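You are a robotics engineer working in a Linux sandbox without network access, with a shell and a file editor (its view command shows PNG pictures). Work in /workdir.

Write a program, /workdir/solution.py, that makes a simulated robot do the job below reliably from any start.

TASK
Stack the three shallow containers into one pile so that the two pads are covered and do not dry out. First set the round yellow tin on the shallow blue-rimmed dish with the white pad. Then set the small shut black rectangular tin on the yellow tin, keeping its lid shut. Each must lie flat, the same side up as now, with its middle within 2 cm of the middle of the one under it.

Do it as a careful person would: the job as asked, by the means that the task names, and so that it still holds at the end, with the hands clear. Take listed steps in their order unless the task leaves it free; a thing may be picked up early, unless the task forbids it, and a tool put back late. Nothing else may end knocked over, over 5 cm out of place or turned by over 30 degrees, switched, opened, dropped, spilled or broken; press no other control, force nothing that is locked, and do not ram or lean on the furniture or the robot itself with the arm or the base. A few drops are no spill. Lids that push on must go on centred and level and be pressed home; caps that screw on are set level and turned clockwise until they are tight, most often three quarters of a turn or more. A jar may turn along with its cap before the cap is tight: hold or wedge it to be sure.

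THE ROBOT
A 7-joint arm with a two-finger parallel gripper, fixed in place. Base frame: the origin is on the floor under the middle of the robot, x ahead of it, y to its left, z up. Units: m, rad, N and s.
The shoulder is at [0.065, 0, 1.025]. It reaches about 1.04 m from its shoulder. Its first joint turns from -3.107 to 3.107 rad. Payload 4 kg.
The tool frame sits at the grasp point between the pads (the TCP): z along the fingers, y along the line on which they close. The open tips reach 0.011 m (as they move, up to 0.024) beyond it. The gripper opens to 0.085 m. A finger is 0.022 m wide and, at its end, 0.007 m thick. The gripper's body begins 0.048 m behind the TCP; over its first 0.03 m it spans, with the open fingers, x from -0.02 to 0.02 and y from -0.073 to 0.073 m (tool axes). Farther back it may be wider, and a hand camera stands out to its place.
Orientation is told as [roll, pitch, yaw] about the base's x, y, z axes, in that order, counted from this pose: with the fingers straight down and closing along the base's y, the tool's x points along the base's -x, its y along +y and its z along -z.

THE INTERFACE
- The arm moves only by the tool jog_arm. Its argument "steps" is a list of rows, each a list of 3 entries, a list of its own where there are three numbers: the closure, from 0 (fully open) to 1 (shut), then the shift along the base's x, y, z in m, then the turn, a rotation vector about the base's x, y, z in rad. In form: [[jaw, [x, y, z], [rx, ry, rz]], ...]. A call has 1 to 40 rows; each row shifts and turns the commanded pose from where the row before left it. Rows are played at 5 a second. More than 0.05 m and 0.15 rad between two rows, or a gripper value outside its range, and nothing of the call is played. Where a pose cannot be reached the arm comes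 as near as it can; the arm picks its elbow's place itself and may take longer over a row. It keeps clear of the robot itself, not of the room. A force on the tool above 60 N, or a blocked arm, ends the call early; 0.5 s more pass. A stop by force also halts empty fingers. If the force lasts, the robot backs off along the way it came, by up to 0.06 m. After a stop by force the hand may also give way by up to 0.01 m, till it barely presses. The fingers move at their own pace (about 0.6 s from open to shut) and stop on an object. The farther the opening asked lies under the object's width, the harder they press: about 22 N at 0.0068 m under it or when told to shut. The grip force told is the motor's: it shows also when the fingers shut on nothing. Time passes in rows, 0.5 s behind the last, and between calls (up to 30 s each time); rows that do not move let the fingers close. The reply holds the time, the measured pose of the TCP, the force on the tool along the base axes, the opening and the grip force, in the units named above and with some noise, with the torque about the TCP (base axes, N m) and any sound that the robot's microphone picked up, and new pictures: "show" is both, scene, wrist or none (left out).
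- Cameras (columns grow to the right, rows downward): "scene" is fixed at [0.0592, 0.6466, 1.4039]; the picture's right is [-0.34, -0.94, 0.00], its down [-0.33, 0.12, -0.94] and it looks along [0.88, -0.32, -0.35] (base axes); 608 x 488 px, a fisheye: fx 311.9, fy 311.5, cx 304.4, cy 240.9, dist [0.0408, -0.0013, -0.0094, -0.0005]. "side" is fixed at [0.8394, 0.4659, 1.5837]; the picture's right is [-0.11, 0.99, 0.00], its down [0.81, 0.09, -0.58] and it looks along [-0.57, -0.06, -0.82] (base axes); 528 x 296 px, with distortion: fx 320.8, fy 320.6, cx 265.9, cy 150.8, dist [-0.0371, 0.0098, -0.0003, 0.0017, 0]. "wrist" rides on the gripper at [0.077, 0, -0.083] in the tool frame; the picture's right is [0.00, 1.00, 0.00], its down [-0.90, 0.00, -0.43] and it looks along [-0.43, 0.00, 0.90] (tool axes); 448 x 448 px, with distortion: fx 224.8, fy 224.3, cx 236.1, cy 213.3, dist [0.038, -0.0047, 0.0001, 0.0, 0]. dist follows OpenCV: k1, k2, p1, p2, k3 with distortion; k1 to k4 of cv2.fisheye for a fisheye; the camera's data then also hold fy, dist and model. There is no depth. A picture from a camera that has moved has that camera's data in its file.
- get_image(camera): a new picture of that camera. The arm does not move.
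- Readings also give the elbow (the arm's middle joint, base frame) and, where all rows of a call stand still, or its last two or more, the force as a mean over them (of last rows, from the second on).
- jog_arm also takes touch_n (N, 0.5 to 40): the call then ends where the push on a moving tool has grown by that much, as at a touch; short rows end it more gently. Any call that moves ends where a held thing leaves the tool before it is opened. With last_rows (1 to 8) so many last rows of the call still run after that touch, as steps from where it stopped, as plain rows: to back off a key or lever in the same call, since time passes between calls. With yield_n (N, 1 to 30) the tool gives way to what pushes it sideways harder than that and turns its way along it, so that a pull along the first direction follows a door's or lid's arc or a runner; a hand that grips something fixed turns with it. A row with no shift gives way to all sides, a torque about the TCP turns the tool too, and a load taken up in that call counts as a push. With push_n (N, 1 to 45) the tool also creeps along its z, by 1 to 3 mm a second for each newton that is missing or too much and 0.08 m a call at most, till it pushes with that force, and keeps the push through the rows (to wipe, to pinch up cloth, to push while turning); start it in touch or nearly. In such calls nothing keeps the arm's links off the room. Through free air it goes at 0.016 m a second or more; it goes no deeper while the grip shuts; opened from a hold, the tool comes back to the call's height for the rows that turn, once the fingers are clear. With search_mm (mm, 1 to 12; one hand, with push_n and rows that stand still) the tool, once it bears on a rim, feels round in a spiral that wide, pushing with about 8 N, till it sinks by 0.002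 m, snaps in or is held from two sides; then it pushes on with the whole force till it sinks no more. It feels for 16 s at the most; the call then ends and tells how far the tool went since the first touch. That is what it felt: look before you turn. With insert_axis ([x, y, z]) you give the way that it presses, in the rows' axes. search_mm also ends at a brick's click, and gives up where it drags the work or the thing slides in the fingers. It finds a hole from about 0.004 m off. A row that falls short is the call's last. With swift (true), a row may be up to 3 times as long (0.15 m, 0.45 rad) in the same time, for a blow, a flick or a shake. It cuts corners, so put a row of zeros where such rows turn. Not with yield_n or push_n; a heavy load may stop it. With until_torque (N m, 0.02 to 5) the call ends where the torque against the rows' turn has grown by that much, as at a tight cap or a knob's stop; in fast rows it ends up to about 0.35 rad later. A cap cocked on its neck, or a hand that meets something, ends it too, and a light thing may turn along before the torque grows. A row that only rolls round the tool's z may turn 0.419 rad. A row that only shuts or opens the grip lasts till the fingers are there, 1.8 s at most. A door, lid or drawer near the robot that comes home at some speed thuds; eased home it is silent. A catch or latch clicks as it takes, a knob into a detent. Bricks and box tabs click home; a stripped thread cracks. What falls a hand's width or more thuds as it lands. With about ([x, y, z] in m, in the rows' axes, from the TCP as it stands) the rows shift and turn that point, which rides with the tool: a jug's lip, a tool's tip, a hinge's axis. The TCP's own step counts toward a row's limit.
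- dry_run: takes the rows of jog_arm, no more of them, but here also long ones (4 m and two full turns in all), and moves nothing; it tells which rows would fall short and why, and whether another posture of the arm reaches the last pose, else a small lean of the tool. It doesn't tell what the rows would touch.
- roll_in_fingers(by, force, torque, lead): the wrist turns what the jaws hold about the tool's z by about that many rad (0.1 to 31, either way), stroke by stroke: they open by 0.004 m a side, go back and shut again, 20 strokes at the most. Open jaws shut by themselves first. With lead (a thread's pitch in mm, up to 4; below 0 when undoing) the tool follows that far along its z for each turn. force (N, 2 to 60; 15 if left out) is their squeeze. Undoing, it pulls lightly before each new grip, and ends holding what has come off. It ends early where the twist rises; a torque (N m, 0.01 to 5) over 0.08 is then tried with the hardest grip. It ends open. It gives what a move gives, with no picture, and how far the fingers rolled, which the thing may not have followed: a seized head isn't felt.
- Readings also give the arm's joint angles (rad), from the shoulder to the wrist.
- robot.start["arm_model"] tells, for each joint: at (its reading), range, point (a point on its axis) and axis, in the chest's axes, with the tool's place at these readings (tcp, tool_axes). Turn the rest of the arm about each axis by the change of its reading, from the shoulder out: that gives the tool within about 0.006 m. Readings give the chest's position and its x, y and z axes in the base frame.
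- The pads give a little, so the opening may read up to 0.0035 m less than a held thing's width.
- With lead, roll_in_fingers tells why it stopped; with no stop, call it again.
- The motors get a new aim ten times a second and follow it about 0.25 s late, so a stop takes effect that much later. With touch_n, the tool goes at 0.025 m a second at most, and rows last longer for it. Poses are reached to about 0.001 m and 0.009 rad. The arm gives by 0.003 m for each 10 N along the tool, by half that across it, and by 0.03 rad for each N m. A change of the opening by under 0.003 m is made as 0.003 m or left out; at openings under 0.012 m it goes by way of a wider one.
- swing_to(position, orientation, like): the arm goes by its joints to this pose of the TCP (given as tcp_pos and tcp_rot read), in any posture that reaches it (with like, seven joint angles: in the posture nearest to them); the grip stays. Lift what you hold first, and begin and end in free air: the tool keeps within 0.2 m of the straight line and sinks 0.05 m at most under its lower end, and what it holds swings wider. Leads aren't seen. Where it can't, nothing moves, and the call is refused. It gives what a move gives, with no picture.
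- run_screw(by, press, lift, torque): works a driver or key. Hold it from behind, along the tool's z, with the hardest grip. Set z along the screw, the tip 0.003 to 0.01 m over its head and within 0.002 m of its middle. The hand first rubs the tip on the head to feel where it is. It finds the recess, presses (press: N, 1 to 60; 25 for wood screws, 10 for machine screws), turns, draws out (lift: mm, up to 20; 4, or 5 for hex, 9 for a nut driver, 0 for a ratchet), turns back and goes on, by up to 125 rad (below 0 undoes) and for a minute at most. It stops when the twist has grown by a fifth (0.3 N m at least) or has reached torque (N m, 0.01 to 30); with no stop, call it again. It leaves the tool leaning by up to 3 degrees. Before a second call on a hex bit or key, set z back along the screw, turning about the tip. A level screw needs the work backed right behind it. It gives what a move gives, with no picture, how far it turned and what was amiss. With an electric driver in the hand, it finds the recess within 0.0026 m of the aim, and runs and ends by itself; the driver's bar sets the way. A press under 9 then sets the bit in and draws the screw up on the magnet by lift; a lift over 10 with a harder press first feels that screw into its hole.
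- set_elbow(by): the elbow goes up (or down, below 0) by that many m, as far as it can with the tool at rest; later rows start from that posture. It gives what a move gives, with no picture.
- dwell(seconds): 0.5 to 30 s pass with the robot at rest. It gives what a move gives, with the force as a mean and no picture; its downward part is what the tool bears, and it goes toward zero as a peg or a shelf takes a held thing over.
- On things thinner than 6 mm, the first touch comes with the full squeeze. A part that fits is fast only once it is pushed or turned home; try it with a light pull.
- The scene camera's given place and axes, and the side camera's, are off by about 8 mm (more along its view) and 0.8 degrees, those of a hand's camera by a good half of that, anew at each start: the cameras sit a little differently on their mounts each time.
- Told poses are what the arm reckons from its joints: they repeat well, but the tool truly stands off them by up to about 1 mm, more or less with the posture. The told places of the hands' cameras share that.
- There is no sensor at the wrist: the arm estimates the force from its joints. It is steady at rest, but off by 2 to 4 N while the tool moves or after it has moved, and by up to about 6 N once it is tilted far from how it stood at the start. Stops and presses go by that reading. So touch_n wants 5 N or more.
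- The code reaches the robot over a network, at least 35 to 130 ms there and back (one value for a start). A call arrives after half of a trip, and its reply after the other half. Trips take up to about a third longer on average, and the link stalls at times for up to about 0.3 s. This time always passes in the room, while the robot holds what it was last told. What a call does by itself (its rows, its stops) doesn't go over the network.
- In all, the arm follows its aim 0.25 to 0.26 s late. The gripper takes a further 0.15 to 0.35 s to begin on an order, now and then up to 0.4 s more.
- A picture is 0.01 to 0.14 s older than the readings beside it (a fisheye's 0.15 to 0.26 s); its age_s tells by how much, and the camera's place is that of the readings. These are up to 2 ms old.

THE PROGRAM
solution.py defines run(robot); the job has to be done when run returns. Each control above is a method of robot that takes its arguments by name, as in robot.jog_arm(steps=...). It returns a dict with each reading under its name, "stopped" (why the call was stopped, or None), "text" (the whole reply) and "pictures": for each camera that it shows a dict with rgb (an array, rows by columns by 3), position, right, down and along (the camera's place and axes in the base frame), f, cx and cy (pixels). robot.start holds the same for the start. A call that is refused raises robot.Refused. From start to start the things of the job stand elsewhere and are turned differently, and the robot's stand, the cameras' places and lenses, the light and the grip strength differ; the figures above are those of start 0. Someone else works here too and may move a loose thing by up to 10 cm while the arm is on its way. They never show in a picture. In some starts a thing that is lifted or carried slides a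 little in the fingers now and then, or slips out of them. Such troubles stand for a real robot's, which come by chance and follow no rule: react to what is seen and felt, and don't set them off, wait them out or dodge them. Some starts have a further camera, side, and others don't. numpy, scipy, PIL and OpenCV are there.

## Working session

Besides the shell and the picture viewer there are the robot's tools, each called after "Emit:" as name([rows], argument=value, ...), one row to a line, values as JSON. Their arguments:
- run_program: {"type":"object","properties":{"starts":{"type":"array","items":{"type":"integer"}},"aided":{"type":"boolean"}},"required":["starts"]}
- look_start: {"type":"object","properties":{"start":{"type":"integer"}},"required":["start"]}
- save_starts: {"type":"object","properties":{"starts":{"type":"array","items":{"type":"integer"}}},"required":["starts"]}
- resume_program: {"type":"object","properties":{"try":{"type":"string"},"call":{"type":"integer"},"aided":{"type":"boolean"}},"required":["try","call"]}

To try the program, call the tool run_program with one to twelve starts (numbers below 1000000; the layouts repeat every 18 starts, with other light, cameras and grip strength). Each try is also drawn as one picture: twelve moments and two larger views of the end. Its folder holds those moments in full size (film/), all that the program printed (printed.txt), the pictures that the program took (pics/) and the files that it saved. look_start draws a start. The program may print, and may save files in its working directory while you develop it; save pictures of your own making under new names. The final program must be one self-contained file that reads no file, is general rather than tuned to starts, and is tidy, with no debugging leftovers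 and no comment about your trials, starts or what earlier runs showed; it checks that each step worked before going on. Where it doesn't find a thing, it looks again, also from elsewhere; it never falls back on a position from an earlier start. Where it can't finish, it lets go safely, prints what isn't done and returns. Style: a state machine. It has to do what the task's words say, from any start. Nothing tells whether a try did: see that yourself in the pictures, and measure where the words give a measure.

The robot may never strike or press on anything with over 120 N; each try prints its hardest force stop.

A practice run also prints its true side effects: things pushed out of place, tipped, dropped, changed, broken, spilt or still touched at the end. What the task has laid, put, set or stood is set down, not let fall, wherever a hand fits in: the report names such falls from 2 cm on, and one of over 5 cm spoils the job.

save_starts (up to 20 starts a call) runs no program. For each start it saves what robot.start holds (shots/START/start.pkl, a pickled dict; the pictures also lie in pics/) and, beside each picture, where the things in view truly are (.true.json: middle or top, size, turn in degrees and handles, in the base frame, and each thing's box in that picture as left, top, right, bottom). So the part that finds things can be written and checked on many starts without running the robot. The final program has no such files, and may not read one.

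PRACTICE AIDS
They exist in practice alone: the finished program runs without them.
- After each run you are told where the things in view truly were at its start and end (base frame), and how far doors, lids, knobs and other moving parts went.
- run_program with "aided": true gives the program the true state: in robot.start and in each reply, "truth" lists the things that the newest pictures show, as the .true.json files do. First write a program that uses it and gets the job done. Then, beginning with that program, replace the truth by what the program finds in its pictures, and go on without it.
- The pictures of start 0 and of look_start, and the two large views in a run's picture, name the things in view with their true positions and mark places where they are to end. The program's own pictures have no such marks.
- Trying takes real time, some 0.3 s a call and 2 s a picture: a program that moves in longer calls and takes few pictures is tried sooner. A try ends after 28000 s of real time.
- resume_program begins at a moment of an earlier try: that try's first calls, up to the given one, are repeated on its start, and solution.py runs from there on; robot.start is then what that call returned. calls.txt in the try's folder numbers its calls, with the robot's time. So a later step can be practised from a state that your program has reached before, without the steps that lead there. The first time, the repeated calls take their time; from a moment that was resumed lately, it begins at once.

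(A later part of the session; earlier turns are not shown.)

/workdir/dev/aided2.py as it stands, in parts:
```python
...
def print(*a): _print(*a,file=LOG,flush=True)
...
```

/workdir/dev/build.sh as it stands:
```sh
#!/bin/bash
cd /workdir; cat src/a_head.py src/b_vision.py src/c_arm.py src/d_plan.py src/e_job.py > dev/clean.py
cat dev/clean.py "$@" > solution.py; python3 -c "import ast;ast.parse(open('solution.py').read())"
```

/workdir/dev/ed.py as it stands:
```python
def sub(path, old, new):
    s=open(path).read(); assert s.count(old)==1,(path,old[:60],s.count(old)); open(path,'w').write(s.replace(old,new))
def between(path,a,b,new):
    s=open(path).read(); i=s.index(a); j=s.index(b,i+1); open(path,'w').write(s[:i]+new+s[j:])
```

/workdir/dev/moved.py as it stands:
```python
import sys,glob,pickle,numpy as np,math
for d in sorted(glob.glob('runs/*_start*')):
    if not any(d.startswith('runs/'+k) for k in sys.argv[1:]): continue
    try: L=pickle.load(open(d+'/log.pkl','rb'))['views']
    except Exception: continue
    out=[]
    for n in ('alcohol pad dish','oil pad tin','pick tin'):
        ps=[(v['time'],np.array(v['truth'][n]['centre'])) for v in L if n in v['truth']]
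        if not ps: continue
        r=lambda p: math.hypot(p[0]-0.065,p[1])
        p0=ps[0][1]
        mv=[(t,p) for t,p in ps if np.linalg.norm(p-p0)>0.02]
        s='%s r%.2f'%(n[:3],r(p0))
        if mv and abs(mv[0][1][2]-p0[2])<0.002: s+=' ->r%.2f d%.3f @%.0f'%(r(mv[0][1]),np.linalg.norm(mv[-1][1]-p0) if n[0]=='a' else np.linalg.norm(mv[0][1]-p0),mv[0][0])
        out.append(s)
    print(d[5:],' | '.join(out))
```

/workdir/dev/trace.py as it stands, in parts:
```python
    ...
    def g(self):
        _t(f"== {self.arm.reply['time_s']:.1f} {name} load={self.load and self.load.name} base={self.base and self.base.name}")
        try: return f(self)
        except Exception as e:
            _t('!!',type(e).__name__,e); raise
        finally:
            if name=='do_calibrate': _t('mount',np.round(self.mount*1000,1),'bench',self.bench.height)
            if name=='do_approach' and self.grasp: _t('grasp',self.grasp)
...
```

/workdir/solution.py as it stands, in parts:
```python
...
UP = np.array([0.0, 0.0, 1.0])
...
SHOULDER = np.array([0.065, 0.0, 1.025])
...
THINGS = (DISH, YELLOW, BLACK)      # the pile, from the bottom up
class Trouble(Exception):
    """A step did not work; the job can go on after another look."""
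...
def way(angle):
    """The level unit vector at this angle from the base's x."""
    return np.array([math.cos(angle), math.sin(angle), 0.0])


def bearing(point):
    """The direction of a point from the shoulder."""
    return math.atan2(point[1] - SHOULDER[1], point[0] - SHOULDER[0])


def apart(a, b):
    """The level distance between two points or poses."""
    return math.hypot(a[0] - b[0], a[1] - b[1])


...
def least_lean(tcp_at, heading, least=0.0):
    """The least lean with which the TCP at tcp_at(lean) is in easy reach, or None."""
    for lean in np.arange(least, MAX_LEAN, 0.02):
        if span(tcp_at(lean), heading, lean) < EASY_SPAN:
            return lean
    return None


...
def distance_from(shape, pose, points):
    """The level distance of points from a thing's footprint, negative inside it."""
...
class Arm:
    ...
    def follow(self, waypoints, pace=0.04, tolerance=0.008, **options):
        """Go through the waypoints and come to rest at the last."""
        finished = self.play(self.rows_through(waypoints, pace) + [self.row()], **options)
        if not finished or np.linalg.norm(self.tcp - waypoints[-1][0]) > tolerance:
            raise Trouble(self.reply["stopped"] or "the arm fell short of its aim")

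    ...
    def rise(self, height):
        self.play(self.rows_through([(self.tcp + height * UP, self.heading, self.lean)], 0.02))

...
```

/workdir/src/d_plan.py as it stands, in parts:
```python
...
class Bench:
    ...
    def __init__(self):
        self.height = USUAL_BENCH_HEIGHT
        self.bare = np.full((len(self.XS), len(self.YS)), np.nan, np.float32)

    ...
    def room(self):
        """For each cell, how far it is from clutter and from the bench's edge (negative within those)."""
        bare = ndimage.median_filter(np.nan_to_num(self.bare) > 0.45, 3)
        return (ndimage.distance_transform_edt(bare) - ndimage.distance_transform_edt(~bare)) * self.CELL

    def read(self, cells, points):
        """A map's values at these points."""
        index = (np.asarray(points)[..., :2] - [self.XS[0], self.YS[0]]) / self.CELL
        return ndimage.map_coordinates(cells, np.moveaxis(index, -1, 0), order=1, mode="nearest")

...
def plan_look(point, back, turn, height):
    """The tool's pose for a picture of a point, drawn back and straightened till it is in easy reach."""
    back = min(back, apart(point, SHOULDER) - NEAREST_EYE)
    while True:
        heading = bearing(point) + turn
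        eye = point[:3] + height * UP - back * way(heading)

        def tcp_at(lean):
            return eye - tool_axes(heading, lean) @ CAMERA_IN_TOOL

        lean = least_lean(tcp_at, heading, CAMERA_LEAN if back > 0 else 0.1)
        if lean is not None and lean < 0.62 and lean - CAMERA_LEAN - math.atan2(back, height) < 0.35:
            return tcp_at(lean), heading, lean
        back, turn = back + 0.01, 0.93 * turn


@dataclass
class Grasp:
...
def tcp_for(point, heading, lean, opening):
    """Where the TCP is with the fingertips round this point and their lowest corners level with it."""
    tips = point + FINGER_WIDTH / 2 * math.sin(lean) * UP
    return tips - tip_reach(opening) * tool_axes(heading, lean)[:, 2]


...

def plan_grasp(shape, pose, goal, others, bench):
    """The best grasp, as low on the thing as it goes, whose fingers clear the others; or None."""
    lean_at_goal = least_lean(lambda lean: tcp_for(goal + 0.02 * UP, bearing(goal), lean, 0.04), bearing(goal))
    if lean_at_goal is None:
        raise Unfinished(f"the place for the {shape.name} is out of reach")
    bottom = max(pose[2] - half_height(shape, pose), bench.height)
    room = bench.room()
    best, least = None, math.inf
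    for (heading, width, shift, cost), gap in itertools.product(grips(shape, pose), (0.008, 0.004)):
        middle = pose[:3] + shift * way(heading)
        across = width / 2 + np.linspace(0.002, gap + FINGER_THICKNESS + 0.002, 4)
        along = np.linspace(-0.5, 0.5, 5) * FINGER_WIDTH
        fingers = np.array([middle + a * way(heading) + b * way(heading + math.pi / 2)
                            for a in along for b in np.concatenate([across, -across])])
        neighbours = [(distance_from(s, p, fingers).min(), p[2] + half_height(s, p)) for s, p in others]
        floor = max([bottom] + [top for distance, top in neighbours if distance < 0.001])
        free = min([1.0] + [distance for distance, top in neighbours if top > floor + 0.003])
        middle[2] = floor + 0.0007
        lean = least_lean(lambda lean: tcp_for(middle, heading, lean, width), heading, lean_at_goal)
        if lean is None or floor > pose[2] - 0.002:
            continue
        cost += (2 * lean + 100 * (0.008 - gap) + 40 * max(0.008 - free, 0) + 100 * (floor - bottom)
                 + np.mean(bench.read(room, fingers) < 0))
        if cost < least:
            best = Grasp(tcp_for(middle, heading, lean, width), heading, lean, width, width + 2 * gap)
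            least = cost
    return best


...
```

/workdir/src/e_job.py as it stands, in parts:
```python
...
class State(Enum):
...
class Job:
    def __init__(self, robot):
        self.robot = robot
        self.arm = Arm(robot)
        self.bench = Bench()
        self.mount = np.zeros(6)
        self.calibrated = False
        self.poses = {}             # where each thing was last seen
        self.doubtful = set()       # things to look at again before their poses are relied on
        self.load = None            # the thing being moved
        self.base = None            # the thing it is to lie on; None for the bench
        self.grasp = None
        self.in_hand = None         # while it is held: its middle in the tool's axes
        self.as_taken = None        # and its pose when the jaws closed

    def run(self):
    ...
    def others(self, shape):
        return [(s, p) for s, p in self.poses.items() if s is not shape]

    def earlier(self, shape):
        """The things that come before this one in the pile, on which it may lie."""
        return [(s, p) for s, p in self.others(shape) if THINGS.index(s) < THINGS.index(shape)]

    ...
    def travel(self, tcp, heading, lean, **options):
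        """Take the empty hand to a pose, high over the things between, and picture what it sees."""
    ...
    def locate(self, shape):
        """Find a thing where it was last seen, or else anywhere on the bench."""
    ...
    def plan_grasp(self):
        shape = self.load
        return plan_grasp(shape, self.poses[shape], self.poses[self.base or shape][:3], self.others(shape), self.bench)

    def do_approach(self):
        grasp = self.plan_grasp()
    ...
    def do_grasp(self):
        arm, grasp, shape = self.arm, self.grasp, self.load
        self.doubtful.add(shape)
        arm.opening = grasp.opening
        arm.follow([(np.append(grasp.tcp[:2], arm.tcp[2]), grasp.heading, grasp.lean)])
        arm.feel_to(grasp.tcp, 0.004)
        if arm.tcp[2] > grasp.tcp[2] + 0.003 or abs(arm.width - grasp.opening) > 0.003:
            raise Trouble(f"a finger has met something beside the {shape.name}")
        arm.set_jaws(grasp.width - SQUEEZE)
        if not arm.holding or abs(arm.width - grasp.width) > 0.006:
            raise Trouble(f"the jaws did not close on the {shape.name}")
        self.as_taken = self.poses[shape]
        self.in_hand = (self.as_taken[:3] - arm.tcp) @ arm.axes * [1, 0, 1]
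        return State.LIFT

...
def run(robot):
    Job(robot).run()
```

```bash
cd /workdir && python3 - <<'E'
import sys; sys.path.insert(0,'dev')
from ed import *
sub('src/d_plan.py','''    while True:
        heading = bearing(point) + turn''','''    for _ in range(40):
        heading = bearing(point) + turn''')
sub('src/d_plan.py','''        back, turn = back + 0.01, 0.93 * turn
''','''        back, turn = back + 0.01, 0.93 * turn
    raise Trouble("the camera cannot be brought near enough")
''')
sub('src/d_plan.py','''def plan_grasp(shape, pose, goal, others, bench):
    """The best grasp, as low on the thing as it goes, whose fingers clear the others; or None."""''','''def plan_grasp(shape, pose, goal, others, bench, failed):
    """The best grasp, low on the thing, clear of the others and unlike the failed grasps; or None."""''')
sub('src/d_plan.py','''        cost += (2 * lean + 100 * (0.008 - gap) + 40 * max(0.008 - free, 0) + 100 * (floor - bottom)
                 + np.mean(bench.read(room, fingers) < 0))
        if cost < least:
            best = Grasp(tcp_for(middle, heading, lean, width), heading, lean, width, width + 2 * gap)
            least = cost
''','''        grasp = Grasp(tcp_for(middle, heading, lean, width), heading, lean, width, width + 2 * gap)
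        cluttered = np.clip((0.008 - bench.read(room, fingers).min()) / 0.014, 0, 1)
        repeats = sum(apart(g.tcp, grasp.tcp) < 0.015 and abs(math.sin(g.heading - heading)) < 0.3 for g in failed)
        cost += (2 * lean + 100 * (0.008 - gap) + 40 * max(0.008 - free, 0) + 100 * (floor - bottom)
                 + 0.9 * cluttered + 0.8 * repeats)
        if cost < least:
            best, least = grasp, cost
''')
sub('src/e_job.py','''        shape = self.load
        return plan_grasp(shape, self.poses[shape], self.poses[self.base or shape][:3], self.others(shape), self.bench)
''','''        shape = self.load
        goal = self.poses[self.base or shape][:3]
        return plan_grasp(shape, self.poses[shape], goal, self.others(shape), self.bench, self.failed_grasps)
''')
sub('src/e_job.py','''        self.grasp = None
        self.in_hand''','''        self.grasp = None
        self.failed_grasps = []
        self.in_hand''')
sub('src/e_job.py','''        self.doubtful.add(shape)
        arm.opening = grasp.opening
''','''        self.doubtful.add(shape)
        self.failed_grasps.append(grasp)        # until it holds
        arm.opening = grasp.opening
''')
sub('src/e_job.py','''        self.as_taken = self.poses[shape]
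''','''        self.failed_grasps.pop()
        self.as_taken = self.poses[shape]
''')
E
cat > dev/far.py <<'E'


# ======== development: first push one thing far out, then do the job afresh (not part of the final file)
def _main(job):
    for name in ('survey','feel_bench','calibrate'):
        try: getattr(job,'do_'+name)()
        except Trouble as t: print('prep',t); return Job.run(Job(job.robot))
    for s in THINGS: job.locate(s)
    shape=_pick(job)
    pose=job.poses[shape]; room=job.bench.room(); best=None
    for a in bearing(pose)+np.linspace(-1.2,1.2,25):
        for d in (0.1,0.08,0.06):
            line=pose[:3]+np.outer(np.linspace(0,d,8),way(a))
            if job.bench.read(room,line[2:]).min()>shape.length/2+0.004 and all(distance_from(s,p,line).min()>shape.length/2+0.01 for s,p in job.others(shape)):
                r=apart(line[-1],SHOULDER)
                if best is None or r>best[0]: best=(r,a,d)
    if best:
        r,a,d=best; arm=job.arm
        p0=np.append(pose[:2],job.bench.height+0.003)-(shape.length/2+0.02)*way(a); p1=p0+(d+0.012)*way(a)
        lean=least_lean(lambda l: tcp_for(p1+0.03*UP,a,l,0),a) or 0.7
        arm.opening=0.0
        job.travel(tcp_for(p0+0.04*UP,a,lean,0),a,lean)
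        arm.follow([(tcp_for(p0,a,lean,0),a,lean)],0.01); arm.follow([(tcp_for(p1,a,lean,0),a,lean)],0.008); arm.rise(0.05)
        print('pushed',shape.name,'r %.2f -> %.2f'%(apart(pose,SHOULDER),r))
    reply=job.arm.reply; job.__init__(job.robot); job.arm.read(reply)
    Job.run(job)
E
cat > dev/cfg.py <<'E'

_pick=lambda job: max(THINGS,key=lambda s: apart(job.poses[s],SHOULDER))
E
dev/build.sh dev/trace.py; python3 -c "import ast;ast.parse(open('solution.py').read())"; python3 dev/moved.py 004 007 008 | cut -c1-150
```

```text
007_start0 alc r0.63 | oil r0.68 | pic r0.74
007_start10 alc r0.75 | oil r0.64 | pic r0.68
007_start14 alc r0.59 | oil r0.72 | pic r0.75
007_start5 alc r0.55 | oil r0.65 | pic r0.75
007_start7 alc r0.56 | oil r0.70 | pic r0.53
007_start8 alc r0.52 | oil r0.58 ->r0.54 d0.056 @45 | pic r0.57
008_start10 alc r0.75 | oil r0.64 ->r0.65 d0.064 @56 | pic r0.68
008_start11 alc r0.52 | oil r0.70 | pic r0.67
008_start13 alc r0.52 | oil r0.63 | pic r0.70
008_start2 alc r0.50 | oil r0.72 | pic r0.52
008_start7 alc r0.56 | oil r0.70 ->r0.70 d0.053 @43 | pic r0.53
008_start9 alc r0.60 | oil r0.64 ->r0.64 d0.081 @57 | pic r0.71
```

Emit:
run_program(starts=[22], aided=true)

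```text
start 22: the program ran to its end; ended at 117 s after 48 calls; force stops 0; side effects: none; picture: runs/010_start22/film.png
truly, at the start (base frame, m): oil pad tin middle [0.307, 0.699, 0.856], turned 172.0 degrees; alcohol pad dish middle [0.447, 0.424, 0.856], turned -91.0 degrees; pick tin middle [0.646, 0.204, 0.854], turned 69.0 degrees
truly, at the end (base frame, m): oil pad tin middle [0.447, 0.426, 0.867], turned 98.0 degrees; alcohol pad dish middle [0.448, 0.424, 0.856], turned -91.0 degrees; pick tin middle [0.448, 0.425, 0.877], turned -170.0 degrees; pick tin lid middle [0.448, 0.426, 0.883], turned to -0.0 degrees (shut 0.0, open 120.0); gold control knob middle [0.648, 0.486, 0.857], turned -45.0 degrees; gold control knob middle [0.478, 0.651, 0.857], turned -45.0 degrees; gold control knob middle [0.466, 0.693, 0.857], turned -45.0 degrees; gold control knob middle [0.427, 0.753, 0.857], turned -45.0 degrees; tone link middle [0.6, 0.739, 0.905]; guitar pick middle [0.775, 0.351, 0.851], turned -35.0 degrees; neck tone pot middle [0.59, 0.77, 0.914], turned -73.0 degrees; earth braid middle [0.685, 0.716, 0.918]; bridge tone pot middle [0.66, 0.738, 0.913], turned -83.0 degrees; polishing cloth middle [0.622, 0.784, 0.9], its own corners [[0.513, 0.828, 0.852], [0.648, 0.619, 0.901], [0.744, 0.784, 0.901], [0.603, 0.916, 0.901]], 95% lying open; bridge link middle [0.684, 0.741, 0.913]; vibrato arm middle [0.766, 0.666, 0.942], turned to 0.0 degrees (shut 0.0, open 130.0)
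truly, parts that move: pick tin lid turns from 0 (shut) to 120 (open) degrees: -0 at the start, -0 to -0 on the way, -0 at the end; vibrato arm turns from 0 (shut) to 130 (open) degrees: 0 at the start, 0 to 0 on the way, 0 at the end; meter key slides from 0 (shut) to 2 (open) mm: -0 at the start, -0 to -0 on the way, -0 at the end
Done: yellow tin 2 mm off centre, black tin 1 mm off centre
```

```bash
cd /workdir && dev/build.sh dev/trace.py dev/cfg.py dev/far.py && tail -5 solution.py
```

```text
        job.travel(tcp_for(p0+0.04*UP,a,lean,0),a,lean)
        arm.follow([(tcp_for(p0,a,lean,0),a,lean)],0.01); arm.follow([(tcp_for(p1,a,lean,0),a,lean)],0.008); arm.rise(0.05)
        print('pushed',shape.name,'r %.2f -> %.2f'%(apart(pose,SHOULDER),r))
    reply=job.arm.reply; job.__init__(job.robot); job.arm.read(reply)
    Job.run(job)
```

Emit:
run_program(starts=[10,5,12,0,2,14], aided=true)

```text
start 10: the program ran to its end; ended at 189 s after 75 calls; force stops 0; side effects: alcohol pad was pushed out of place; picture: runs/011_start10/film.png
truly, at the start (base frame, m): oil pad tin middle [0.378, 0.561, 0.856], turned 97.0 degrees; alcohol pad dish middle [0.73, 0.343, 0.856], turned -15.0 degrees; pick tin middle [0.716, 0.181, 0.854], turned 72.0 degrees
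truly, at the end (base frame, m): oil pad tin middle [0.763, 0.416, 0.867], turned 31.0 degrees; alcohol pad dish middle [0.763, 0.415, 0.856], turned -17.0 degrees; pick tin middle [0.764, 0.416, 0.877], turned 154.0 degrees; gold control knob middle [0.719, 0.486, 0.857], turned -45.0 degrees; pick tin lid middle [0.764, 0.417, 0.883], turned to -0.0 degrees (shut 0.0, open 120.0); guitar pick middle [0.846, 0.351, 0.851], turned -35.0 degrees; gold control knob middle [0.548, 0.651, 0.857], turned -45.0 degrees; guitar pick middle [0.896, 0.301, 0.851], turned 85.0 degrees; vibrato arm middle [0.837, 0.667, 0.942], turned to 0.0 degrees (shut 0.0, open 130.0); gold control knob middle [0.537, 0.693, 0.857], turned -45.0 degrees; earth braid middle [0.756, 0.716, 0.918]; tone link middle [0.671, 0.739, 0.905]; bridge tone pot shaft middle [0.726, 0.737, 0.929], turned to 205.0 degrees (shut 0.0, open 300.0); bridge tone pot middle [0.731, 0.738, 0.913], turned -83.0 degrees; vibrato rocker middle [0.84, 0.696, 0.925], turned to -0.0 degrees (shut -2.0, open 12.0); bridge link middle [0.754, 0.741, 0.913]
truly, parts that move: pick tin lid turns from 0 (shut) to 120 (open) degrees: -0 at the start, -0 to 0.1 on the way, -0 at the end; vibrato arm turns from 0 (shut) to 130 (open) degrees: 0 at the start, 0 to 0 on the way, 0 at the end; neck tone pot shaft turns from 0 (shut) to 300 (open) degrees: 95 at the start, 95 to 95 on the way, 95 at the end; bridge tone pot shaft turns from 0 (shut) to 300 (open) degrees: 205 at the start, 205 to 205 on the way, 205 at the end; vibrato rocker turns from -2 (shut) to 12 (open) degrees: -0 at the start, -0 to -0 on the way, -0 at the end; bridge volume pot shaft turns from 0 (shut) to 300 (open) degrees: 260 at the start, 260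 to 260 on the way, 260 at the end
pushed blue-rimmed dish r 0.75 -> 0.81
APPROACH: the yellow tin has been moved
Done: yellow tin 1 mm off centre, black tin 1 mm off centre

start 5: the program ran to its end; ended at 189 s after 73 calls; force stops 0; side effects: none; picture: runs/011_start5/film.png
truly, at the start (base frame, m): oil pad tin middle [0.211, 0.629, 0.856], turned -102.0 degrees; alcohol pad dish middle [0.424, 0.422, 0.856], turned -66.0 degrees; pick tin middle [0.769, 0.262, 0.854], turned 85.0 degrees
truly, at the end (base frame, m): oil pad tin middle [0.422, 0.424, 0.867], turned -122.0 degrees; alcohol pad dish middle [0.424, 0.422, 0.856], turned -66.0 degrees; pick tin middle [0.423, 0.424, 0.877], turned -169.0 degrees; pick tin lid middle [0.423, 0.425, 0.883], turned to -0.0 degrees (shut 0.0, open 120.0); gold control knob middle [0.648, 0.486, 0.857], turned -45.0 degrees; gold control knob middle [0.478, 0.651, 0.857], turned -45.0 degrees; gold control knob middle [0.467, 0.693, 0.857], turned -45.0 degrees; gold control knob middle [0.428, 0.753, 0.857], turned -45.0 degrees; tone link middle [0.601, 0.739, 0.905]; guitar pick middle [0.775, 0.351, 0.851], turned -35.0 degrees; neck tone pot middle [0.59, 0.77, 0.914], turned -73.0 degrees; earth braid middle [0.685, 0.716, 0.918]; bridge tone pot middle [0.66, 0.738, 0.913], turned -83.0 degrees; polishing cloth middle [0.623, 0.784, 0.9], its own corners [[0.514, 0.828, 0.852], [0.648, 0.619, 0.901], [0.745, 0.784, 0.901], [0.603, 0.916, 0.901]], 95% lying open; bridge link middle [0.684, 0.741, 0.913]; neck link middle [0.607, 0.794, 0.908]
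truly, parts that move: pick tin lid turns from 0 (shut) to 120 (open) degrees: -0 at the start, -0 to -0 on the way, -0 at the end; vibrato arm turns from 0 (shut) to 130 (open) degrees: 0 at the start, 0 to 0 on the way, 0 at the end; vibrato rocker turns from -2 (shut) to 12 (open) degrees: -0 at the start, -0 to -0 on the way, -0 at the end
pushed black tin r 0.75 -> 0.83
Done: yellow tin 2 mm off centre, black tin 2 mm off centre

start 12: the program ran to its end; ended at 213 s after 84 calls; force stops 0; side effects: none; picture: runs/011_start12/film.png
truly, at the start (base frame, m): oil pad tin middle [0.316, 0.712, 0.856], turned 162.0 degrees; alcohol pad dish middle [0.388, 0.431, 0.856], turned -164.0 degrees; pick tin middle [0.624, 0.17, 0.854], turned 126.0 degrees; gold control knob middle [0.478, 0.651, 0.857], turned -45.0 degrees; pick tin lid middle [0.625, 0.171, 0.86], turned to -0.0 degrees (shut 0.0, open 120.0); gold control knob middle [0.648, 0.486, 0.857], turned -45.0 degrees; gold control knob middle [0.467, 0.693, 0.857], turned -45.0 degrees
truly, at the end (base frame, m): oil pad tin middle [0.388, 0.431, 0.867], turned 94.0 degrees; alcohol pad dish middle [0.388, 0.431, 0.856], turned -164.0 degrees; pick tin middle [0.388, 0.43, 0.877], turned -165.0 degrees; pick tin lid middle [0.388, 0.43, 0.883], turned to -0.0 degrees (shut 0.0, open 120.0); gold control knob middle [0.478, 0.651, 0.857], turned -45.0 degrees; gold control knob middle [0.648, 0.486, 0.857], turned -45.0 degrees; gold control knob middle [0.467, 0.693, 0.857], turned -45.0 degrees; gold control knob middle [0.428, 0.753, 0.857], turned -45.0 degrees; tone link middle [0.601, 0.739, 0.905]; neck tone pot shaft middle [0.58, 0.767, 0.932], turned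 to 95.0 degrees (shut 0.0, open 300.0); neck tone pot middle [0.59, 0.77, 0.914], turned -73.0 degrees; bridge tone pot shaft middle [0.655, 0.737, 0.929], turned to 205.0 degrees (shut 0.0, open 300.0); bridge tone pot middle [0.66, 0.738, 0.913], turned -83.0 degrees; earth braid middle [0.685, 0.716, 0.918]; polishing cloth middle [0.623, 0.784, 0.9], its own corners [[0.514, 0.828, 0.852], [0.648, 0.619, 0.901], [0.745, 0.784, 0.901], [0.603, 0.916, 0.901]], 95% lying open; neck link middle [0.607, 0.794, 0.908]
truly, parts that move: pick tin lid turns from 0 (shut) to 120 (open) degrees: -0 at the start, -0 to -0 on the way, -0 at the end; neck tone pot shaft turns from 0 (shut) to 300 (open) degrees: 95 at the start, 95 to 95 on the way, 95 at the end; bridge tone pot shaft turns from 0 (shut) to 300 (open) degrees: 205 at the start, 205 to 205 on the way, 205 at the end; meter key slides from 0 (shut) to 2 (open) mm: -0 at the start, -0 to -0 on the way, -0 at the end; vibrato arm turns from 0 (shut) to 130 (open) degrees: 0 at the start, 0 to 0 on the way, 0 at the end
pushed yellow tin r 0.75 -> 0.83
CARRY: stopped in row 7: the held thing left the tool; the commanded pose is now the measured one
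Done: yellow tin 0 mm off centre, black tin 1 mm off centre

start 0: the program ran to its end; ended at 163 s after 72 calls; force stops 0; side effects: none; picture: runs/011_start0/film.png
truly, at the start (base frame, m): oil pad tin middle [0.478, 0.546, 0.856], turned 153.0 degrees; alcohol pad dish middle [0.517, 0.436, 0.856], turned 152.0 degrees; pick tin middle [0.598, 0.509, 0.854], turned 69.0 degrees
truly, at the end (base frame, m): oil pad tin middle [0.517, 0.437, 0.867], turned 80.0 degrees; alcohol pad dish middle [0.518, 0.436, 0.856], turned 152.0 degrees; pick tin middle [0.517, 0.438, 0.877], turned 96.0 degrees; pick tin lid middle [0.518, 0.438, 0.883], turned to -0.0 degrees (shut 0.0, open 120.0); gold control knob middle [0.584, 0.615, 0.857], turned -45.0 degrees; gold control knob middle [0.572, 0.658, 0.857], turned -45.0 degrees; gold control knob middle [0.534, 0.718, 0.857], turned -45.0 degrees; tone link middle [0.706, 0.703, 0.905]; neck tone pot middle [0.696, 0.735, 0.914], turned -73.0 degrees; bridge tone pot middle [0.766, 0.703, 0.913], turned -83.0 degrees; polishing cloth middle [0.728, 0.749, 0.9], its own corners [[0.62, 0.793, 0.852], [0.754, 0.584, 0.901], [0.851, 0.749, 0.901], [0.709, 0.881, 0.901]], 95% lying open; felt oil dauber middle [0.41, 0.806, 0.877], turned -10.0 degrees; bridge volume pot middle [0.804, 0.718, 0.941], turned -41.0 degrees; hex rod middle [0.746, 0.762, 0.904], turned -116.0 degrees; vibrato arm middle [0.872, 0.631, 0.942], turned to 0.0 degrees (shut 0.0, open 130.0); output jack middle [0.683, 0.81, 0.909], turned -47.0 degrees
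truly, parts that move: pick tin lid turns from 0 (shut) to 120 (open) degrees: -0 at the start, -0 to -0 on the way, -0 at the end; vibrato arm turns from 0 (shut) to 130 (open) degrees: 0 at the start, 0 to 0 on the way, 0 at the end; meter key slides from 0 (shut) to 2 (open) mm: -0 at the start, -0 to -0 on the way, -0 at the end; vibrato rocker turns from -2 (shut) to 12 (open) degrees: -0 at the start, -0 to -0 on the way, -0 at the end
pushed black tin r 0.74 -> 0.82
Done: yellow tin 1 mm off centre, black tin 1 mm off centre

start 2: the program ran to its end; ended at 212 s after 77 calls; force stops 0; side effects: none; picture: runs/011_start2/film.png
truly, at the start (base frame, m): oil pad tin middle [0.167, 0.71, 0.856], turned 85.0 degrees; alcohol pad dish middle [0.525, 0.205, 0.856], turned -81.0 degrees; pick tin middle [0.581, 0.094, 0.854], turned -60.0 degrees
truly, at the end (base frame, m): oil pad tin middle [0.525, 0.206, 0.867], turned -15.0 degrees; alcohol pad dish middle [0.525, 0.205, 0.856], turned -81.0 degrees; pick tin middle [0.525, 0.204, 0.877], turned -14.0 degrees; pick tin lid middle [0.525, 0.203, 0.883], turned to -0.0 degrees (shut 0.0, open 120.0); gold control knob middle [0.648, 0.415, 0.857], turned -45.0 degrees; gold control knob middle [0.478, 0.58, 0.857], turned -45.0 degrees; gold control knob middle [0.466, 0.622, 0.857], turned -45.0 degrees
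truly, parts that move: pick tin lid turns from 0 (shut) to 120 (open) degrees: -0 at the start, -0 to -0 on the way, -0 at the end; meter key slides from 0 (shut) to 2 (open) mm: -0 at the start, -0 to -0 on the way, -0 at the end; scale key slides from 0 (shut) to 2 (open) mm: -0 at the start, -0 to -0 on the way, -0 at the end; scale platform slides from -1 (shut) to 3 (open) mm: -0 at the start, -0 to -0 on the way, -0 at the end; vibrato arm turns from 0 (shut) to 130 (open) degrees: 0 at the start, 0 to 0 on the way, 0 at the end
pushed yellow tin r 0.72 -> 0.80
Done: yellow tin 0 mm off centre, black tin 2 mm off centre

start 14: the program ran to its end; ended at 198 s after 76 calls; force stops 0; side effects: none; picture: runs/011_start14/film.png
truly, at the start (base frame, m): oil pad tin middle [0.173, 0.715, 0.856], turned -141.0 degrees; alcohol pad dish middle [0.496, 0.399, 0.856], turned 123.0 degrees; pick tin middle [0.57, 0.548, 0.854], turned -54.0 degrees
truly, at the end (base frame, m): oil pad tin middle [0.496, 0.4, 0.867], turned 128.0 degrees; alcohol pad dish middle [0.496, 0.399, 0.856], turned 123.0 degrees; pick tin middle [0.497, 0.4, 0.877], turned -99.0 degrees; pick tin lid middle [0.496, 0.4, 0.883], turned to -0.0 degrees (shut 0.0, open 120.0); gold control knob middle [0.684, 0.521, 0.857], turned -45.0 degrees; gold control knob middle [0.513, 0.686, 0.857], turned -45.0 degrees; guitar pick middle [0.811, 0.386, 0.851], turned -35.0 degrees; gold control knob middle [0.502, 0.729, 0.857], turned -45.0 degrees; guitar pick middle [0.861, 0.336, 0.851], turned 85.0 degrees; tone link middle [0.636, 0.774, 0.905]; gold control knob middle [0.463, 0.789, 0.857], turned -45.0 degrees; bridge tone pot middle [0.696, 0.773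, 0.913], turned -83.0 degrees; neck tone pot middle [0.625, 0.806, 0.914], turned -73.0 degrees; vibrato arm middle [0.801, 0.702, 0.942], turned to 0.0 degrees (shut 0.0, open 130.0); polishing cloth middle [0.658, 0.82, 0.9], its own corners [[0.549, 0.864, 0.852], [0.683, 0.654, 0.901], [0.78, 0.82, 0.901], [0.638, 0.952, 0.901]], 95% lying open
truly, parts that move: pick tin lid turns from 0 (shut) to 120 (open) degrees: -0 at the start, -0 to -0 on the way, -0 at the end; vibrato arm turns from 0 (shut) to 130 (open) degrees: 0 at the start, 0 to 0 on the way, 0 at the end; meter key slides from 0 (shut) to 2 (open) mm: -0 at the start, -0 to -0 on the way, -0 at the end; scale key slides from 0 (shut) to 2 (open) mm: -0 at the start, -0 to -0 on the way, -0 at the end; vibrato rocker turns from -2 (shut) to 12 (open) degrees: -0 at the start, -0 to -0 on the way, -0 at the end
pushed black tin r 0.74 -> 0.83
Done: yellow tin 1 mm off centre, black tin 1 mm off centre
```

```bash
cd /workdir && cat > dev/cfg.py <<'E'

_NY,_NB=1,5
E
cat > dev/nudge.py <<'E'

_ap=Job.do_approach; _flip=[0]
def _app(self):
    shape=self.load; p=self.poses[shape]
    near=any(distance_from(s,q,p)<shape.length/2+0.012 for s,q in self.earlier(shape))
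    low=p[2]<self.bench.height+shape.height/2+0.002
    if near and low and not _flip[0]:
        _flip[0]=1; print('N',end=' '); return State.NUDGE
    _flip[0]=0
    return _ap(self)
Job.do_approach=_app
E
dev/build.sh dev/trace.py dev/cfg.py dev/stress.py dev/nudge.py
```

```text
(no output)
```

Emit:
run_program(starts=[10,16,7], aided=true)

```text
start 10: the program ran to its end; ended at 344 s after 139 calls; force stops 0; side effects: none; picture: runs/012_start10/film.png
truly, at the start (base frame, m): oil pad tin middle [0.378, 0.561, 0.856], turned 97.0 degrees; alcohol pad dish middle [0.73, 0.343, 0.856], turned -15.0 degrees; pick tin middle [0.716, 0.181, 0.854], turned 72.0 degrees
truly, at the end (base frame, m): oil pad tin middle [0.732, 0.344, 0.867], turned 35.0 degrees; alcohol pad dish middle [0.73, 0.343, 0.856], turned -15.0 degrees; pick tin middle [0.731, 0.346, 0.877], turned -105.0 degrees; pick tin lid middle [0.731, 0.346, 0.883], turned to -0.0 degrees (shut 0.0, open 120.0); gold control knob middle [0.719, 0.486, 0.857], turned -45.0 degrees; guitar pick middle [0.846, 0.351, 0.851], turned -35.0 degrees; guitar pick middle [0.896, 0.301, 0.851], turned 85.0 degrees; gold control knob middle [0.548, 0.651, 0.857], turned -45.0 degrees; gold control knob middle [0.537, 0.693, 0.857], turned -45.0 degrees; vibrato arm middle [0.837, 0.667, 0.942], turned to 0.0 degrees (shut 0.0, open 130.0); earth braid middle [0.756, 0.716, 0.918]; tone link middle [0.671, 0.739, 0.905]; bridge tone pot shaft middle [0.726, 0.737, 0.929], turned to 205.0 degrees (shut 0.0, open 300.0); bridge tone pot middle [0.731, 0.738, 0.913], turned -83.0 degrees; vibrato rocker middle [0.84, 0.696, 0.925], turned to -0.0 degrees (shut -2.0, open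 12.0); bridge link middle [0.754, 0.741, 0.913]
truly, parts that move: pick tin lid turns from 0 (shut) to 120 (open) degrees: -0 at the start, -0 to -0 on the way, -0 at the end; vibrato arm turns from 0 (shut) to 130 (open) degrees: 0 at the start, 0 to 0 on the way, 0 at the end; neck tone pot shaft turns from 0 (shut) to 300 (open) degrees: 95 at the start, 95 to 95 on the way, 95 at the end; bridge tone pot shaft turns from 0 (shut) to 300 (open) degrees: 205 at the start, 205 to 205 on the way, 205 at the end; vibrato rocker turns from -2 (shut) to 12 (open) degrees: -0 at the start, -0 to -0 on the way, -0 at the end
APPROACH: the yellow tin has been moved
y65/12 b51/33 b58/17 b58/0 N b53/25 b62/0 N Done: yellow tin 2 mm off centre, black tin 1 mm off centre

start 16: the program ran to its end; ended at 371 s after 153 calls; force stops 0; side effects: none; picture: runs/012_start16/film.png
truly, at the start (base frame, m): oil pad tin middle [0.361, 0.613, 0.856], turned -37.0 degrees; alcohol pad dish middle [0.513, 0.501, 0.856], turned 65.0 degrees; pick tin middle [0.629, 0.191, 0.854], turned 127.0 degrees
truly, at the end (base frame, m): oil pad tin middle [0.513, 0.503, 0.867], turned -86.0 degrees; alcohol pad dish middle [0.513, 0.5, 0.856], turned 65.0 degrees; pick tin middle [0.511, 0.505, 0.877], turned -43.0 degrees; pick tin lid middle [0.511, 0.505, 0.883], turned to -0.0 degrees (shut 0.0, open 120.0); gold control knob middle [0.584, 0.615, 0.857], turned -45.0 degrees; gold control knob middle [0.572, 0.658, 0.857], turned -45.0 degrees; gold control knob middle [0.534, 0.718, 0.857], turned -45.0 degrees; felt oil dauber middle [0.41, 0.806, 0.877], turned -10.0 degrees; gold control knob middle [0.754, 0.451, 0.857], turned -45.0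 degrees; neck tone pot shaft middle [0.685, 0.732, 0.932], turned to 95.0 degrees (shut 0.0, open 300.0); tone link middle [0.706, 0.703, 0.905]; neck tone pot middle [0.696, 0.735, 0.914], turned -73.0 degrees; felt polishing block middle [0.36, 0.877, 0.864], turned -69.0 degrees; polishing cloth middle [0.728, 0.749, 0.9], its own corners [[0.62, 0.793, 0.852], [0.754, 0.584, 0.901], [0.851, 0.749, 0.901], [0.709, 0.881, 0.901]], 95% lying open; neck link middle [0.712, 0.759, 0.908]; bridge tone pot shaft middle [0.761, 0.702, 0.929], turned to 205.0 degrees (shut 0.0, open 300.0)
truly, parts that move: pick tin lid turns from 0 (shut) to 120 (open) degrees: -0 at the start, -0 to 0.2 on the way, -0 at the end; neck tone pot shaft turns from 0 (shut) to 300 (open) degrees: 95 at the start, 95 to 95 on the way, 95 at the end; bridge tone pot shaft turns from 0 (shut) to 300 (open) degrees: 205 at the start, 205 to 205 on the way, 205 at the end; meter key slides from 0 (shut) to 2 (open) mm: -0 at the start, -0 to -0 on the way, -0 at the end; vibrato arm turns from 0 (shut) to 130 (open) degrees: 0 at the start, 0 to 0 on the way, 0 at the end
y47/18 APPROACH: the black tin has been moved
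b67/0 N b60/0 N b60/17 b63/15 b64/0 N Done: yellow tin 3 mm off centre, black tin 3 mm off centre

start 7: the program ran to its end; ended at 185 s after 73 calls; force stops 0; side effects: pick tin tipped; picture: runs/012_start7/film.png
truly, at the start (base frame, m): oil pad tin middle [0.423, 0.604, 0.856], turned 49.0 degrees; alcohol pad dish middle [0.506, 0.351, 0.856], turned 116.0 degrees; pick tin middle [0.418, 0.394, 0.854], turned -128.0 degrees; pick tin lid middle [0.417, 0.394, 0.86], turned to -0.0 degrees (shut 0.0, open 120.0)
truly, at the end (base frame, m): oil pad tin middle [0.508, 0.351, 0.867], turned 23.0 degrees; alcohol pad dish middle [0.506, 0.35, 0.856], turned 116.0 degrees; pick tin middle [0.558, 0.331, 0.865], turned -95.0 degrees
truly, parts that move: pick tin lid turns from 0 (shut) to 120 (open) degrees: -0 at the start, -0 to -0 on the way, 0 at the end; neck tone pot shaft turns from 0 (shut) to 300 (open) degrees: 95 at the start, 95 to 95 on the way, 95 at the end; bridge tone pot shaft turns from 0 (shut) to 300 (open) degrees: 205 at the start, 205 to 205 on the way, 205 at the end; vibrato arm turns from 0 (shut) to 130 (open) degrees: 0 at the start, 0 to 0 on the way, 0 at the end; neck volume pot shaft turns from 0 (shut) to 300 (open) degrees: 150 at the start, 150 to 150 on the way, 150 at the end; vibrato rocker turns from -2 (shut) to 12 (open) degrees: -0 at the start, -0 to -0 on the way, -0 at the end
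APPROACH: the yellow tin has been moved
y59/13 b54/90 Stopped: the black tin was not found.
Not done: the black tin does not lie on the yellow tin.
```

```bash
cd /workdir && cat runs/009_start19/printed.txt; awk '/load=black tin/{f=1} f' runs/009_start19/trace.txt | grep -v cand | cut -c1-190 | head -70; python3 - <<'E'
import pickle
L=pickle.load(open('runs/009_start19/log.pkl','rb'))['views']
for k,v in enumerate(L):
    t=v['truth'].get('pick tin lid')
    if t: print(k,round(v['time']),{a:t[a] for a in t if a not in('name','box','size')}) if k>12 else None
E
```

```text
FEEL_BENCH: the yellow tin has come to lie where the bench was to be felt
Done: yellow tin 1 mm off centre, black tin 2 mm off centre
== 101.9 do_approach load=black tin base=yellow tin
    104.9 tcp [0.4843 0.4140 0.9058] h -14 l -0 w 0.0598 gf 0.2 F [0.8, 0.0, -1.1] q [1.0, 0.8, 0.5, 1.1, -0.3, 1.3, -0.8]  
   view 31
   confirm black tin True v1.00 s1.00 [0.4838 0.4137 0.8557 0 0 76] truth [0.485, 0.415, 0.854] tilt 0 yaw -105.0
grasp Grasp(tcp=array([0.48378134, 0.4137449 , 0.87367437]), heading=-0.2501158184107519, lean=np.float64(0.0), width=0.0435, opening=0.0595)
== 104.9 do_grasp load=black tin base=yellow tin
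    105.9 tcp [0.4844 0.4139 0.9060] h -14 l 0 w 0.0598 gf 0.2 F [0.8, 0.0, -1.1] q [1.0, 0.8, 0.5, 1.1, -0.3, 1.3, -0.8]  
    108.3 tcp [0.4829 0.4137 0.8727] h -14 l -0 w 0.0598 gf 0.0 F [1.4, -0.7, -0.3] q [1.0, 0.8, 0.4, 1.2, -0.4, 1.2, -0.8]  
    110.1 tcp [0.4829 0.4139 0.8740] h -14 l -0 w 0.0439 gf 19.6 F [2.1, -1.3, -0.2] q [1.0, 0.8, 0.4, 1.2, -0.4, 1.2, -0.8]  
== 110.1 do_lift load=black tin base=yellow tin
    111.9 tcp [0.4828 0.4135 0.9088] h -14 l 0 w 0.0439 gf 19.6 F [0.4, -0.9, -2.7] q [1.0, 0.8, 0.5, 1.1, -0.3, 1.3, -0.8]  
   view 32
   in hand v0.75 s1.00 [ 1.1  0.8 18.1] [0.4837 0.4123 0.8907 0 0 76] ([0.485, 0.413, 0.889], 1)
== 111.9 do_carry load=black tin base=yellow tin
    113.6 tcp [0.5207 0.3904 0.9083] h -19 l -0 w 0.0439 gf 19.1 F [0.1, 0.2, -1.2] q [0.9, 0.8, 0.5, 1.1, -0.4, 1.3, -0.8]  
   view 33
   in hand v0.76 s1.00 [ 2.7  0.9 23. ] [0.5229 0.3887 0.8853 0 0 71] ([0.523, 0.39, 0.881], 3)
   spot blue-rimmed dish True [0.5472 0.3091 0.8567 0 0 0] truth [0.548, 0.309, 0.856] tilt 0 yaw -106.0
   spot yellow tin True [0.5485 0.3094 0.8682 0 0 0] truth [0.55, 0.31, 0.867] tilt 0 yaw 119.0
    115.6 tcp [0.5459 0.3116 0.9144] h -19 l 0 w 0.0439 gf 19.3 F [0.2, -0.7, -2.4] q [0.8, 0.8, 0.5, 1.2, -0.4, 1.2, -0.7]  
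   view 34
   in hand v0.77 s0.99 [ 2.8  0.9 23. ] [0.5483 0.3098 0.8914 0 0 71] ([0.548, 0.311, 0.887], 3)
   spot blue-rimmed dish True [0.5465 0.3088 0.8567 0 0 0] truth [0.548, 0.309, 0.856] tilt 0 yaw -106.0
   spot yellow tin True [0.5483 0.3092 0.8682 0 0 0] truth [0.55, 0.31, 0.867] tilt 0 yaw 119.0
== 115.6 do_set_down load=black tin base=yellow tin
    117.9 tcp [0.5457 0.3120 0.9052] h -19 l 0 w 0.0439 gf 19.7 F [0.1, -0.6, 0.5] q [0.8, 0.8, 0.5, 1.2, -0.4, 1.2, -0.7] stopped in row 8: the force on the tool changed by 
    119.5 tcp [0.5457 0.3119 0.9052] h -19 l 0 w 0.0598 gf 0.0 F [0.4, -0.9, -0.2] q [0.8, 0.8, 0.5, 1.2, -0.4, 1.2, -0.7]  
    120.7 tcp [0.5458 0.3107 0.9446] h -19 l 1 w 0.0598 gf 0.0 F [1.4, 0.1, -2.4] q [0.8, 0.7, 0.5, 1.2, -0.3, 1.3, -0.7]  
== 120.7 do_assess load=black tin base=yellow tin
    123.3 tcp [0.5495 0.3116 0.9886] h 33 l 6 w 0.0853 gf 0.1 F [0.8, -1.4, -2.2] q [0.7, 0.6, 0.3, 1.2, -0.2, 1.3, 0.1]  
   view 35
   spot black tin True [0.5473 0.3097 0.8787 0 0 72] truth [0.548, 0.311, 0.877] tilt 0 yaw -109.0
   spot yellow tin True [0.5494 0.3084 0.8682 0 0 0] truth [0.55, 0.31, 0.867] tilt 0 yaw 119.0
   spot blue-rimmed dish True [0.5479 0.3086 0.8567 0 0 0] truth [0.548, 0.309, 0.856] tilt 0 yaw -106.0
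== 123.3 do_feel_lid load=black tin base=yellow tin
    125.0 tcp [0.5468 0.3096 0.9376] h 33 l -0 w 0.0 gf 17.4 F [0.7, -1.3, -1.3] q [0.7, 0.7, 0.3, 1.2, -0.2, 1.3, 0.1]  
   view 36
   confirm yellow tin True v0.62 s1.00 [0.5486 0.3083 0.8682 0 0 0] truth [0.55, 0.31, 0.867] tilt 0 yaw 119.0
    129.5 tcp [0.5474 0.3093 0.9083] h 33 l -0 w 0.0 gf 11.0 F [-0.3, -0.4, -0.8] q [0.7, 0.8, 0.3, 1.2, -0.2, 1.2, 0.1] stopped in row 19: the force on the tool changed b 
    130.3 tcp [0.5477 0.3091 0.9130] h 33 l -0 w 0.0 gf 17.1 F [-0.3, -1.5, -2.2] q [0.7, 0.7, 0.3, 1.2, -0.2, 1.2, 0.1]  
    132.1 tcp [0.5474 0.3099 0.9083] h 33 l -0 w 0.0 gf 11.4 F [0.4, -1.9, 0.1] q [0.7, 0.8, 0.3, 1.2, -0.2, 1.2, 0.1] stopped in row 6: the force on the tool changed by 
    133.1 tcp [0.5475 0.3093 0.9381] h 33 l -0 w 0.0 gf 17.0 F [1.6, -0.6, -2.7] q [0.7, 0.7, 0.3, 1.2, -0.2, 1.3, 0.1]  
   felt 0.8848 expected 0.8834
== 133.1 do_verify load=black tin base=yellow tin
    135.5 tcp [0.5487 0.3104 0.9787] h 73 l 6 w 0.0853 gf 0.1 F [0.0, -0.6, -2.7] q [0.6, 0.6, 0.1, 1.2, -0.1, 1.3, 0.8]  
   view 37
    138.9 tcp [0.5499 0.3076 0.9765] h -8 l 6 w 0.0853 gf 0.1 F [0.1, -1.1, -0.8] q [0.8, 0.7, 0.5, 1.2, -0.2, 1.3, -0.5]  
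   view 38
13 44 {'centre': [0.484, 0.415, 0.86], 'handles': [[0.469, 0.419, 0.86]], 'moves': 'turns', 'axis': [0.26, 0.97, 0.0], 'pivot': [0.499, 0.411, 0.86], 'now': -0.0, 'shut_open': [0.0, 120.0]}
14 46 {'centre': [0.484, 0.415, 0.86], 'handles': [[0.469, 0.419, 0.86]], 'moves': 'turns', 'axis': [0.26, 0.97, 0.0], 'pivot': [0.499, 0.411, 0.86], 'now': -0.0, 'shut_open': [0.0, 120.0]}
15 48 {'centre': [0.484, 0.415, 0.86], 'handles': [[0.469, 0.419, 0.86]], 'moves': 'turns', 'axis': [0.26, 0.97, 0.0], 'pivot': [0.499, 0.411, 0.86], 'now': -0.0, 'shut_open': [0.0, 120.0]}
16 50 {'centre': [0.484, 0.415, 0.86], 'handles': [[0.469, 0.419, 0.86]], 'moves': 'turns', 'axis': [0.26, 0.97, 0.0], 'pivot': [0.499, 0.411, 0.86], 'now': -0.0, 'shut_open': [0.0, 120.0]}
17 59 {'centre': [0.484, 0.415, 0.86], 'handles': [[0.469, 0.419, 0.86]], 'moves': 'turns', 'axis': [0.26, 0.97, 0.0], 'pivot': [0.499, 0.411, 0.86], 'now': -0.0, 'shut_open': [0.0, 120.0]}
18 61 {'centre': [0.484, 0.415, 0.86], 'handles': [[0.469, 0.419, 0.86]], 'moves': 'turns', 'axis': [0.26, 0.97, 0.0], 'pivot': [0.499, 0.411, 0.86], 'now': -0.0, 'shut_open': [0.0, 120.0]}
19 63 {'centre': [0.484, 0.415, 0.86], 'handles': [[0.469, 0.419, 0.86]], 'moves': 'turns', 'axis': [0.26, 0.97, 0.0], 'pivot': [0.499, 0.411, 0.86], 'now': -0.0, 'shut_open': [0.0, 120.0]}
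20 66 {'centre': [0.484, 0.415, 0.86], 'handles': [[0.469, 0.419, 0.86]], 'moves': 'turns', 'axis': [0.26, 0.97, 0.0], 'pivot': [0.499, 0.411, 0.86], 'now': -0.0, 'shut_open': [0.0, 120.0]}
21 69 {'centre': [0.484, 0.415, 0.86], 'handles': [[0.469, 0.419, 0.86]], 'moves': 'turns', 'axis': [0.26, 0.97, 0.0], 'pivot': [0.499, 0.411, 0.86], 'now': -0.0, 'shut_open': [0.0, 120.0]}
22 72 {'centre': [0.484, 0.415, 0.86], 'handles': [[0.469, 0.419, 0.86]], 'moves': 'turns', 'axis': [0.26, 0.97, 0.0], 'pivot': [0.499, 0.411, 0.86], 'now': -0.0, 'shut_open': [0.0, 120.0]}
23 75 {'centre': [0.484, 0.415, 0.86], 'handles': [[0.469, 0.419, 0.86]], 'moves': 'turns', 'axis': [0.26, 0.97, 0.0], 'pivot': [0.499, 0.411, 0.86], 'now': -0.0, 'shut_open': [0.0, 120.0]}
24 77 {'centre': [0.484, 0.415, 0.86], 'handles': [[0.469, 0.419, 0.86]], 'moves': 'turns', 'axis': [0.26, 0.97, 0.0], 'pivot': [0.499, 0.411, 0.86], 'now': -0.0, 'shut_open': [0.0, 120.0]}
25 79 {'centre': [0.484, 0.415, 0.86], 'handles': [[0.469, 0.419, 0.86]], 'moves': 'turns', 'axis': [0.26, 0.97, 0.0], 'pivot': [0.499, 0.411, 0.86], 'now': -0.0, 'shut_open': [0.0, 120.0]}
26 82 {'centre': [0.484, 0.415, 0.86], 'handles': [[0.469, 0.419, 0.86]], 'moves': 'turns', 'axis': [0.26, 0.97, 0.0], 'pivot': [0.499, 0.411, 0.86], 'now': -0.0, 'shut_open': [0.0, 120.0]}
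27 88 {'centre': [0.484, 0.415, 0.86], 'handles': [[0.469, 0.419, 0.86]], 'moves': 'turns', 'axis': [0.26, 0.97, 0.0], 'pivot': [0.499, 0.411, 0.86], 'now': -0.0, 'shut_open': [0.0, 120.0]}
28 92 {'centre': [0.484, 0.415, 0.86], 'handles': [[0.469, 0.419, 0.86]], 'moves': 'turns', 'axis': [0.26, 0.97, 0.0], 'pivot': [0.499, 0.411, 0.86], 'now': -0.0, 'shut_open': [0.0, 120.0]}
29 93 {'centre': [0.484, 0.415, 0.86], 'handles': [[0.469, 0.419, 0.86]], 'moves': 'turns', 'axis': [0.26, 0.97, 0.0], 'pivot': [0.499, 0.411, 0.86], 'now': -0.0, 'shut_open': [0.0, 120.0]}
30 102 {'centre': [0.484, 0.415, 0.86], 'handles': [[0.469, 0.419, 0.86]], 'moves': 'turns', 'axis': [0.26, 0.97, 0.0], 'pivot': [0.499, 0.411, 0.86], 'now': -0.0, 'shut_open': [0.0, 120.0]}
31 105 {'centre': [0.484, 0.415, 0.86], 'handles': [[0.469, 0.419, 0.86]], 'moves': 'turns', 'axis': [0.26, 0.97, 0.0], 'pivot': [0.499, 0.411, 0.86], 'now': -0.0, 'shut_open': [0.0, 120.0]}
32 112 {'centre': [0.485, 0.413, 0.895], 'handles': [[0.47, 0.417, 0.895]], 'moves': 'turns', 'axis': [0.24, 0.97, -0.01], 'pivot': [0.5, 0.409, 0.895], 'now': -0.0, 'shut_open': [0.0, 120.0]}
33 114 {'centre': [0.522, 0.39, 0.887], 'handles': [[0.508, 0.395, 0.889]], 'moves': 'turns', 'axis': [0.32, 0.95, 0.0], 'pivot': [0.537, 0.385, 0.886], 'now': 1.7, 'shut_open': [0.0, 120.0]}
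34 116 {'centre': [0.548, 0.311, 0.893], 'handles': [[0.533, 0.316, 0.894]], 'moves': 'turns', 'axis': [0.32, 0.95, 0.0], 'pivot': [0.563, 0.306, 0.892], 'now': 1.8, 'shut_open': [0.0, 120.0]}
35 123 {'centre': [0.548, 0.311, 0.884], 'handles': [[0.533, 0.316, 0.885]], 'moves': 'turns', 'axis': [0.32, 0.95, 0.0], 'pivot': [0.562, 0.306, 0.883], 'now': 4.1, 'shut_open': [0.0, 120.0]}
36 125 {'centre': [0.548, 0.311, 0.884], 'handles': [[0.533, 0.316, 0.885]], 'moves': 'turns', 'axis': [0.32, 0.95, 0.0], 'pivot': [0.562, 0.306, 0.883], 'now': 4.1, 'shut_open': [0.0, 120.0]}
37 136 {'centre': [0.548, 0.311, 0.883], 'handles': [[0.533, 0.316, 0.883]], 'moves': 'turns', 'axis': [0.32, 0.95, 0.0], 'pivot': [0.562, 0.306, 0.883], 'now': -0.0, 'shut_open': [0.0, 120.0]}
38 139 {'centre': [0.548, 0.311, 0.883], 'handles': [[0.533, 0.316, 0.883]], 'moves': 'turns', 'axis': [0.32, 0.95, 0.0], 'pivot': [0.562, 0.306, 0.883], 'now': -0.0, 'shut_open': [0.0, 120.0]}
```

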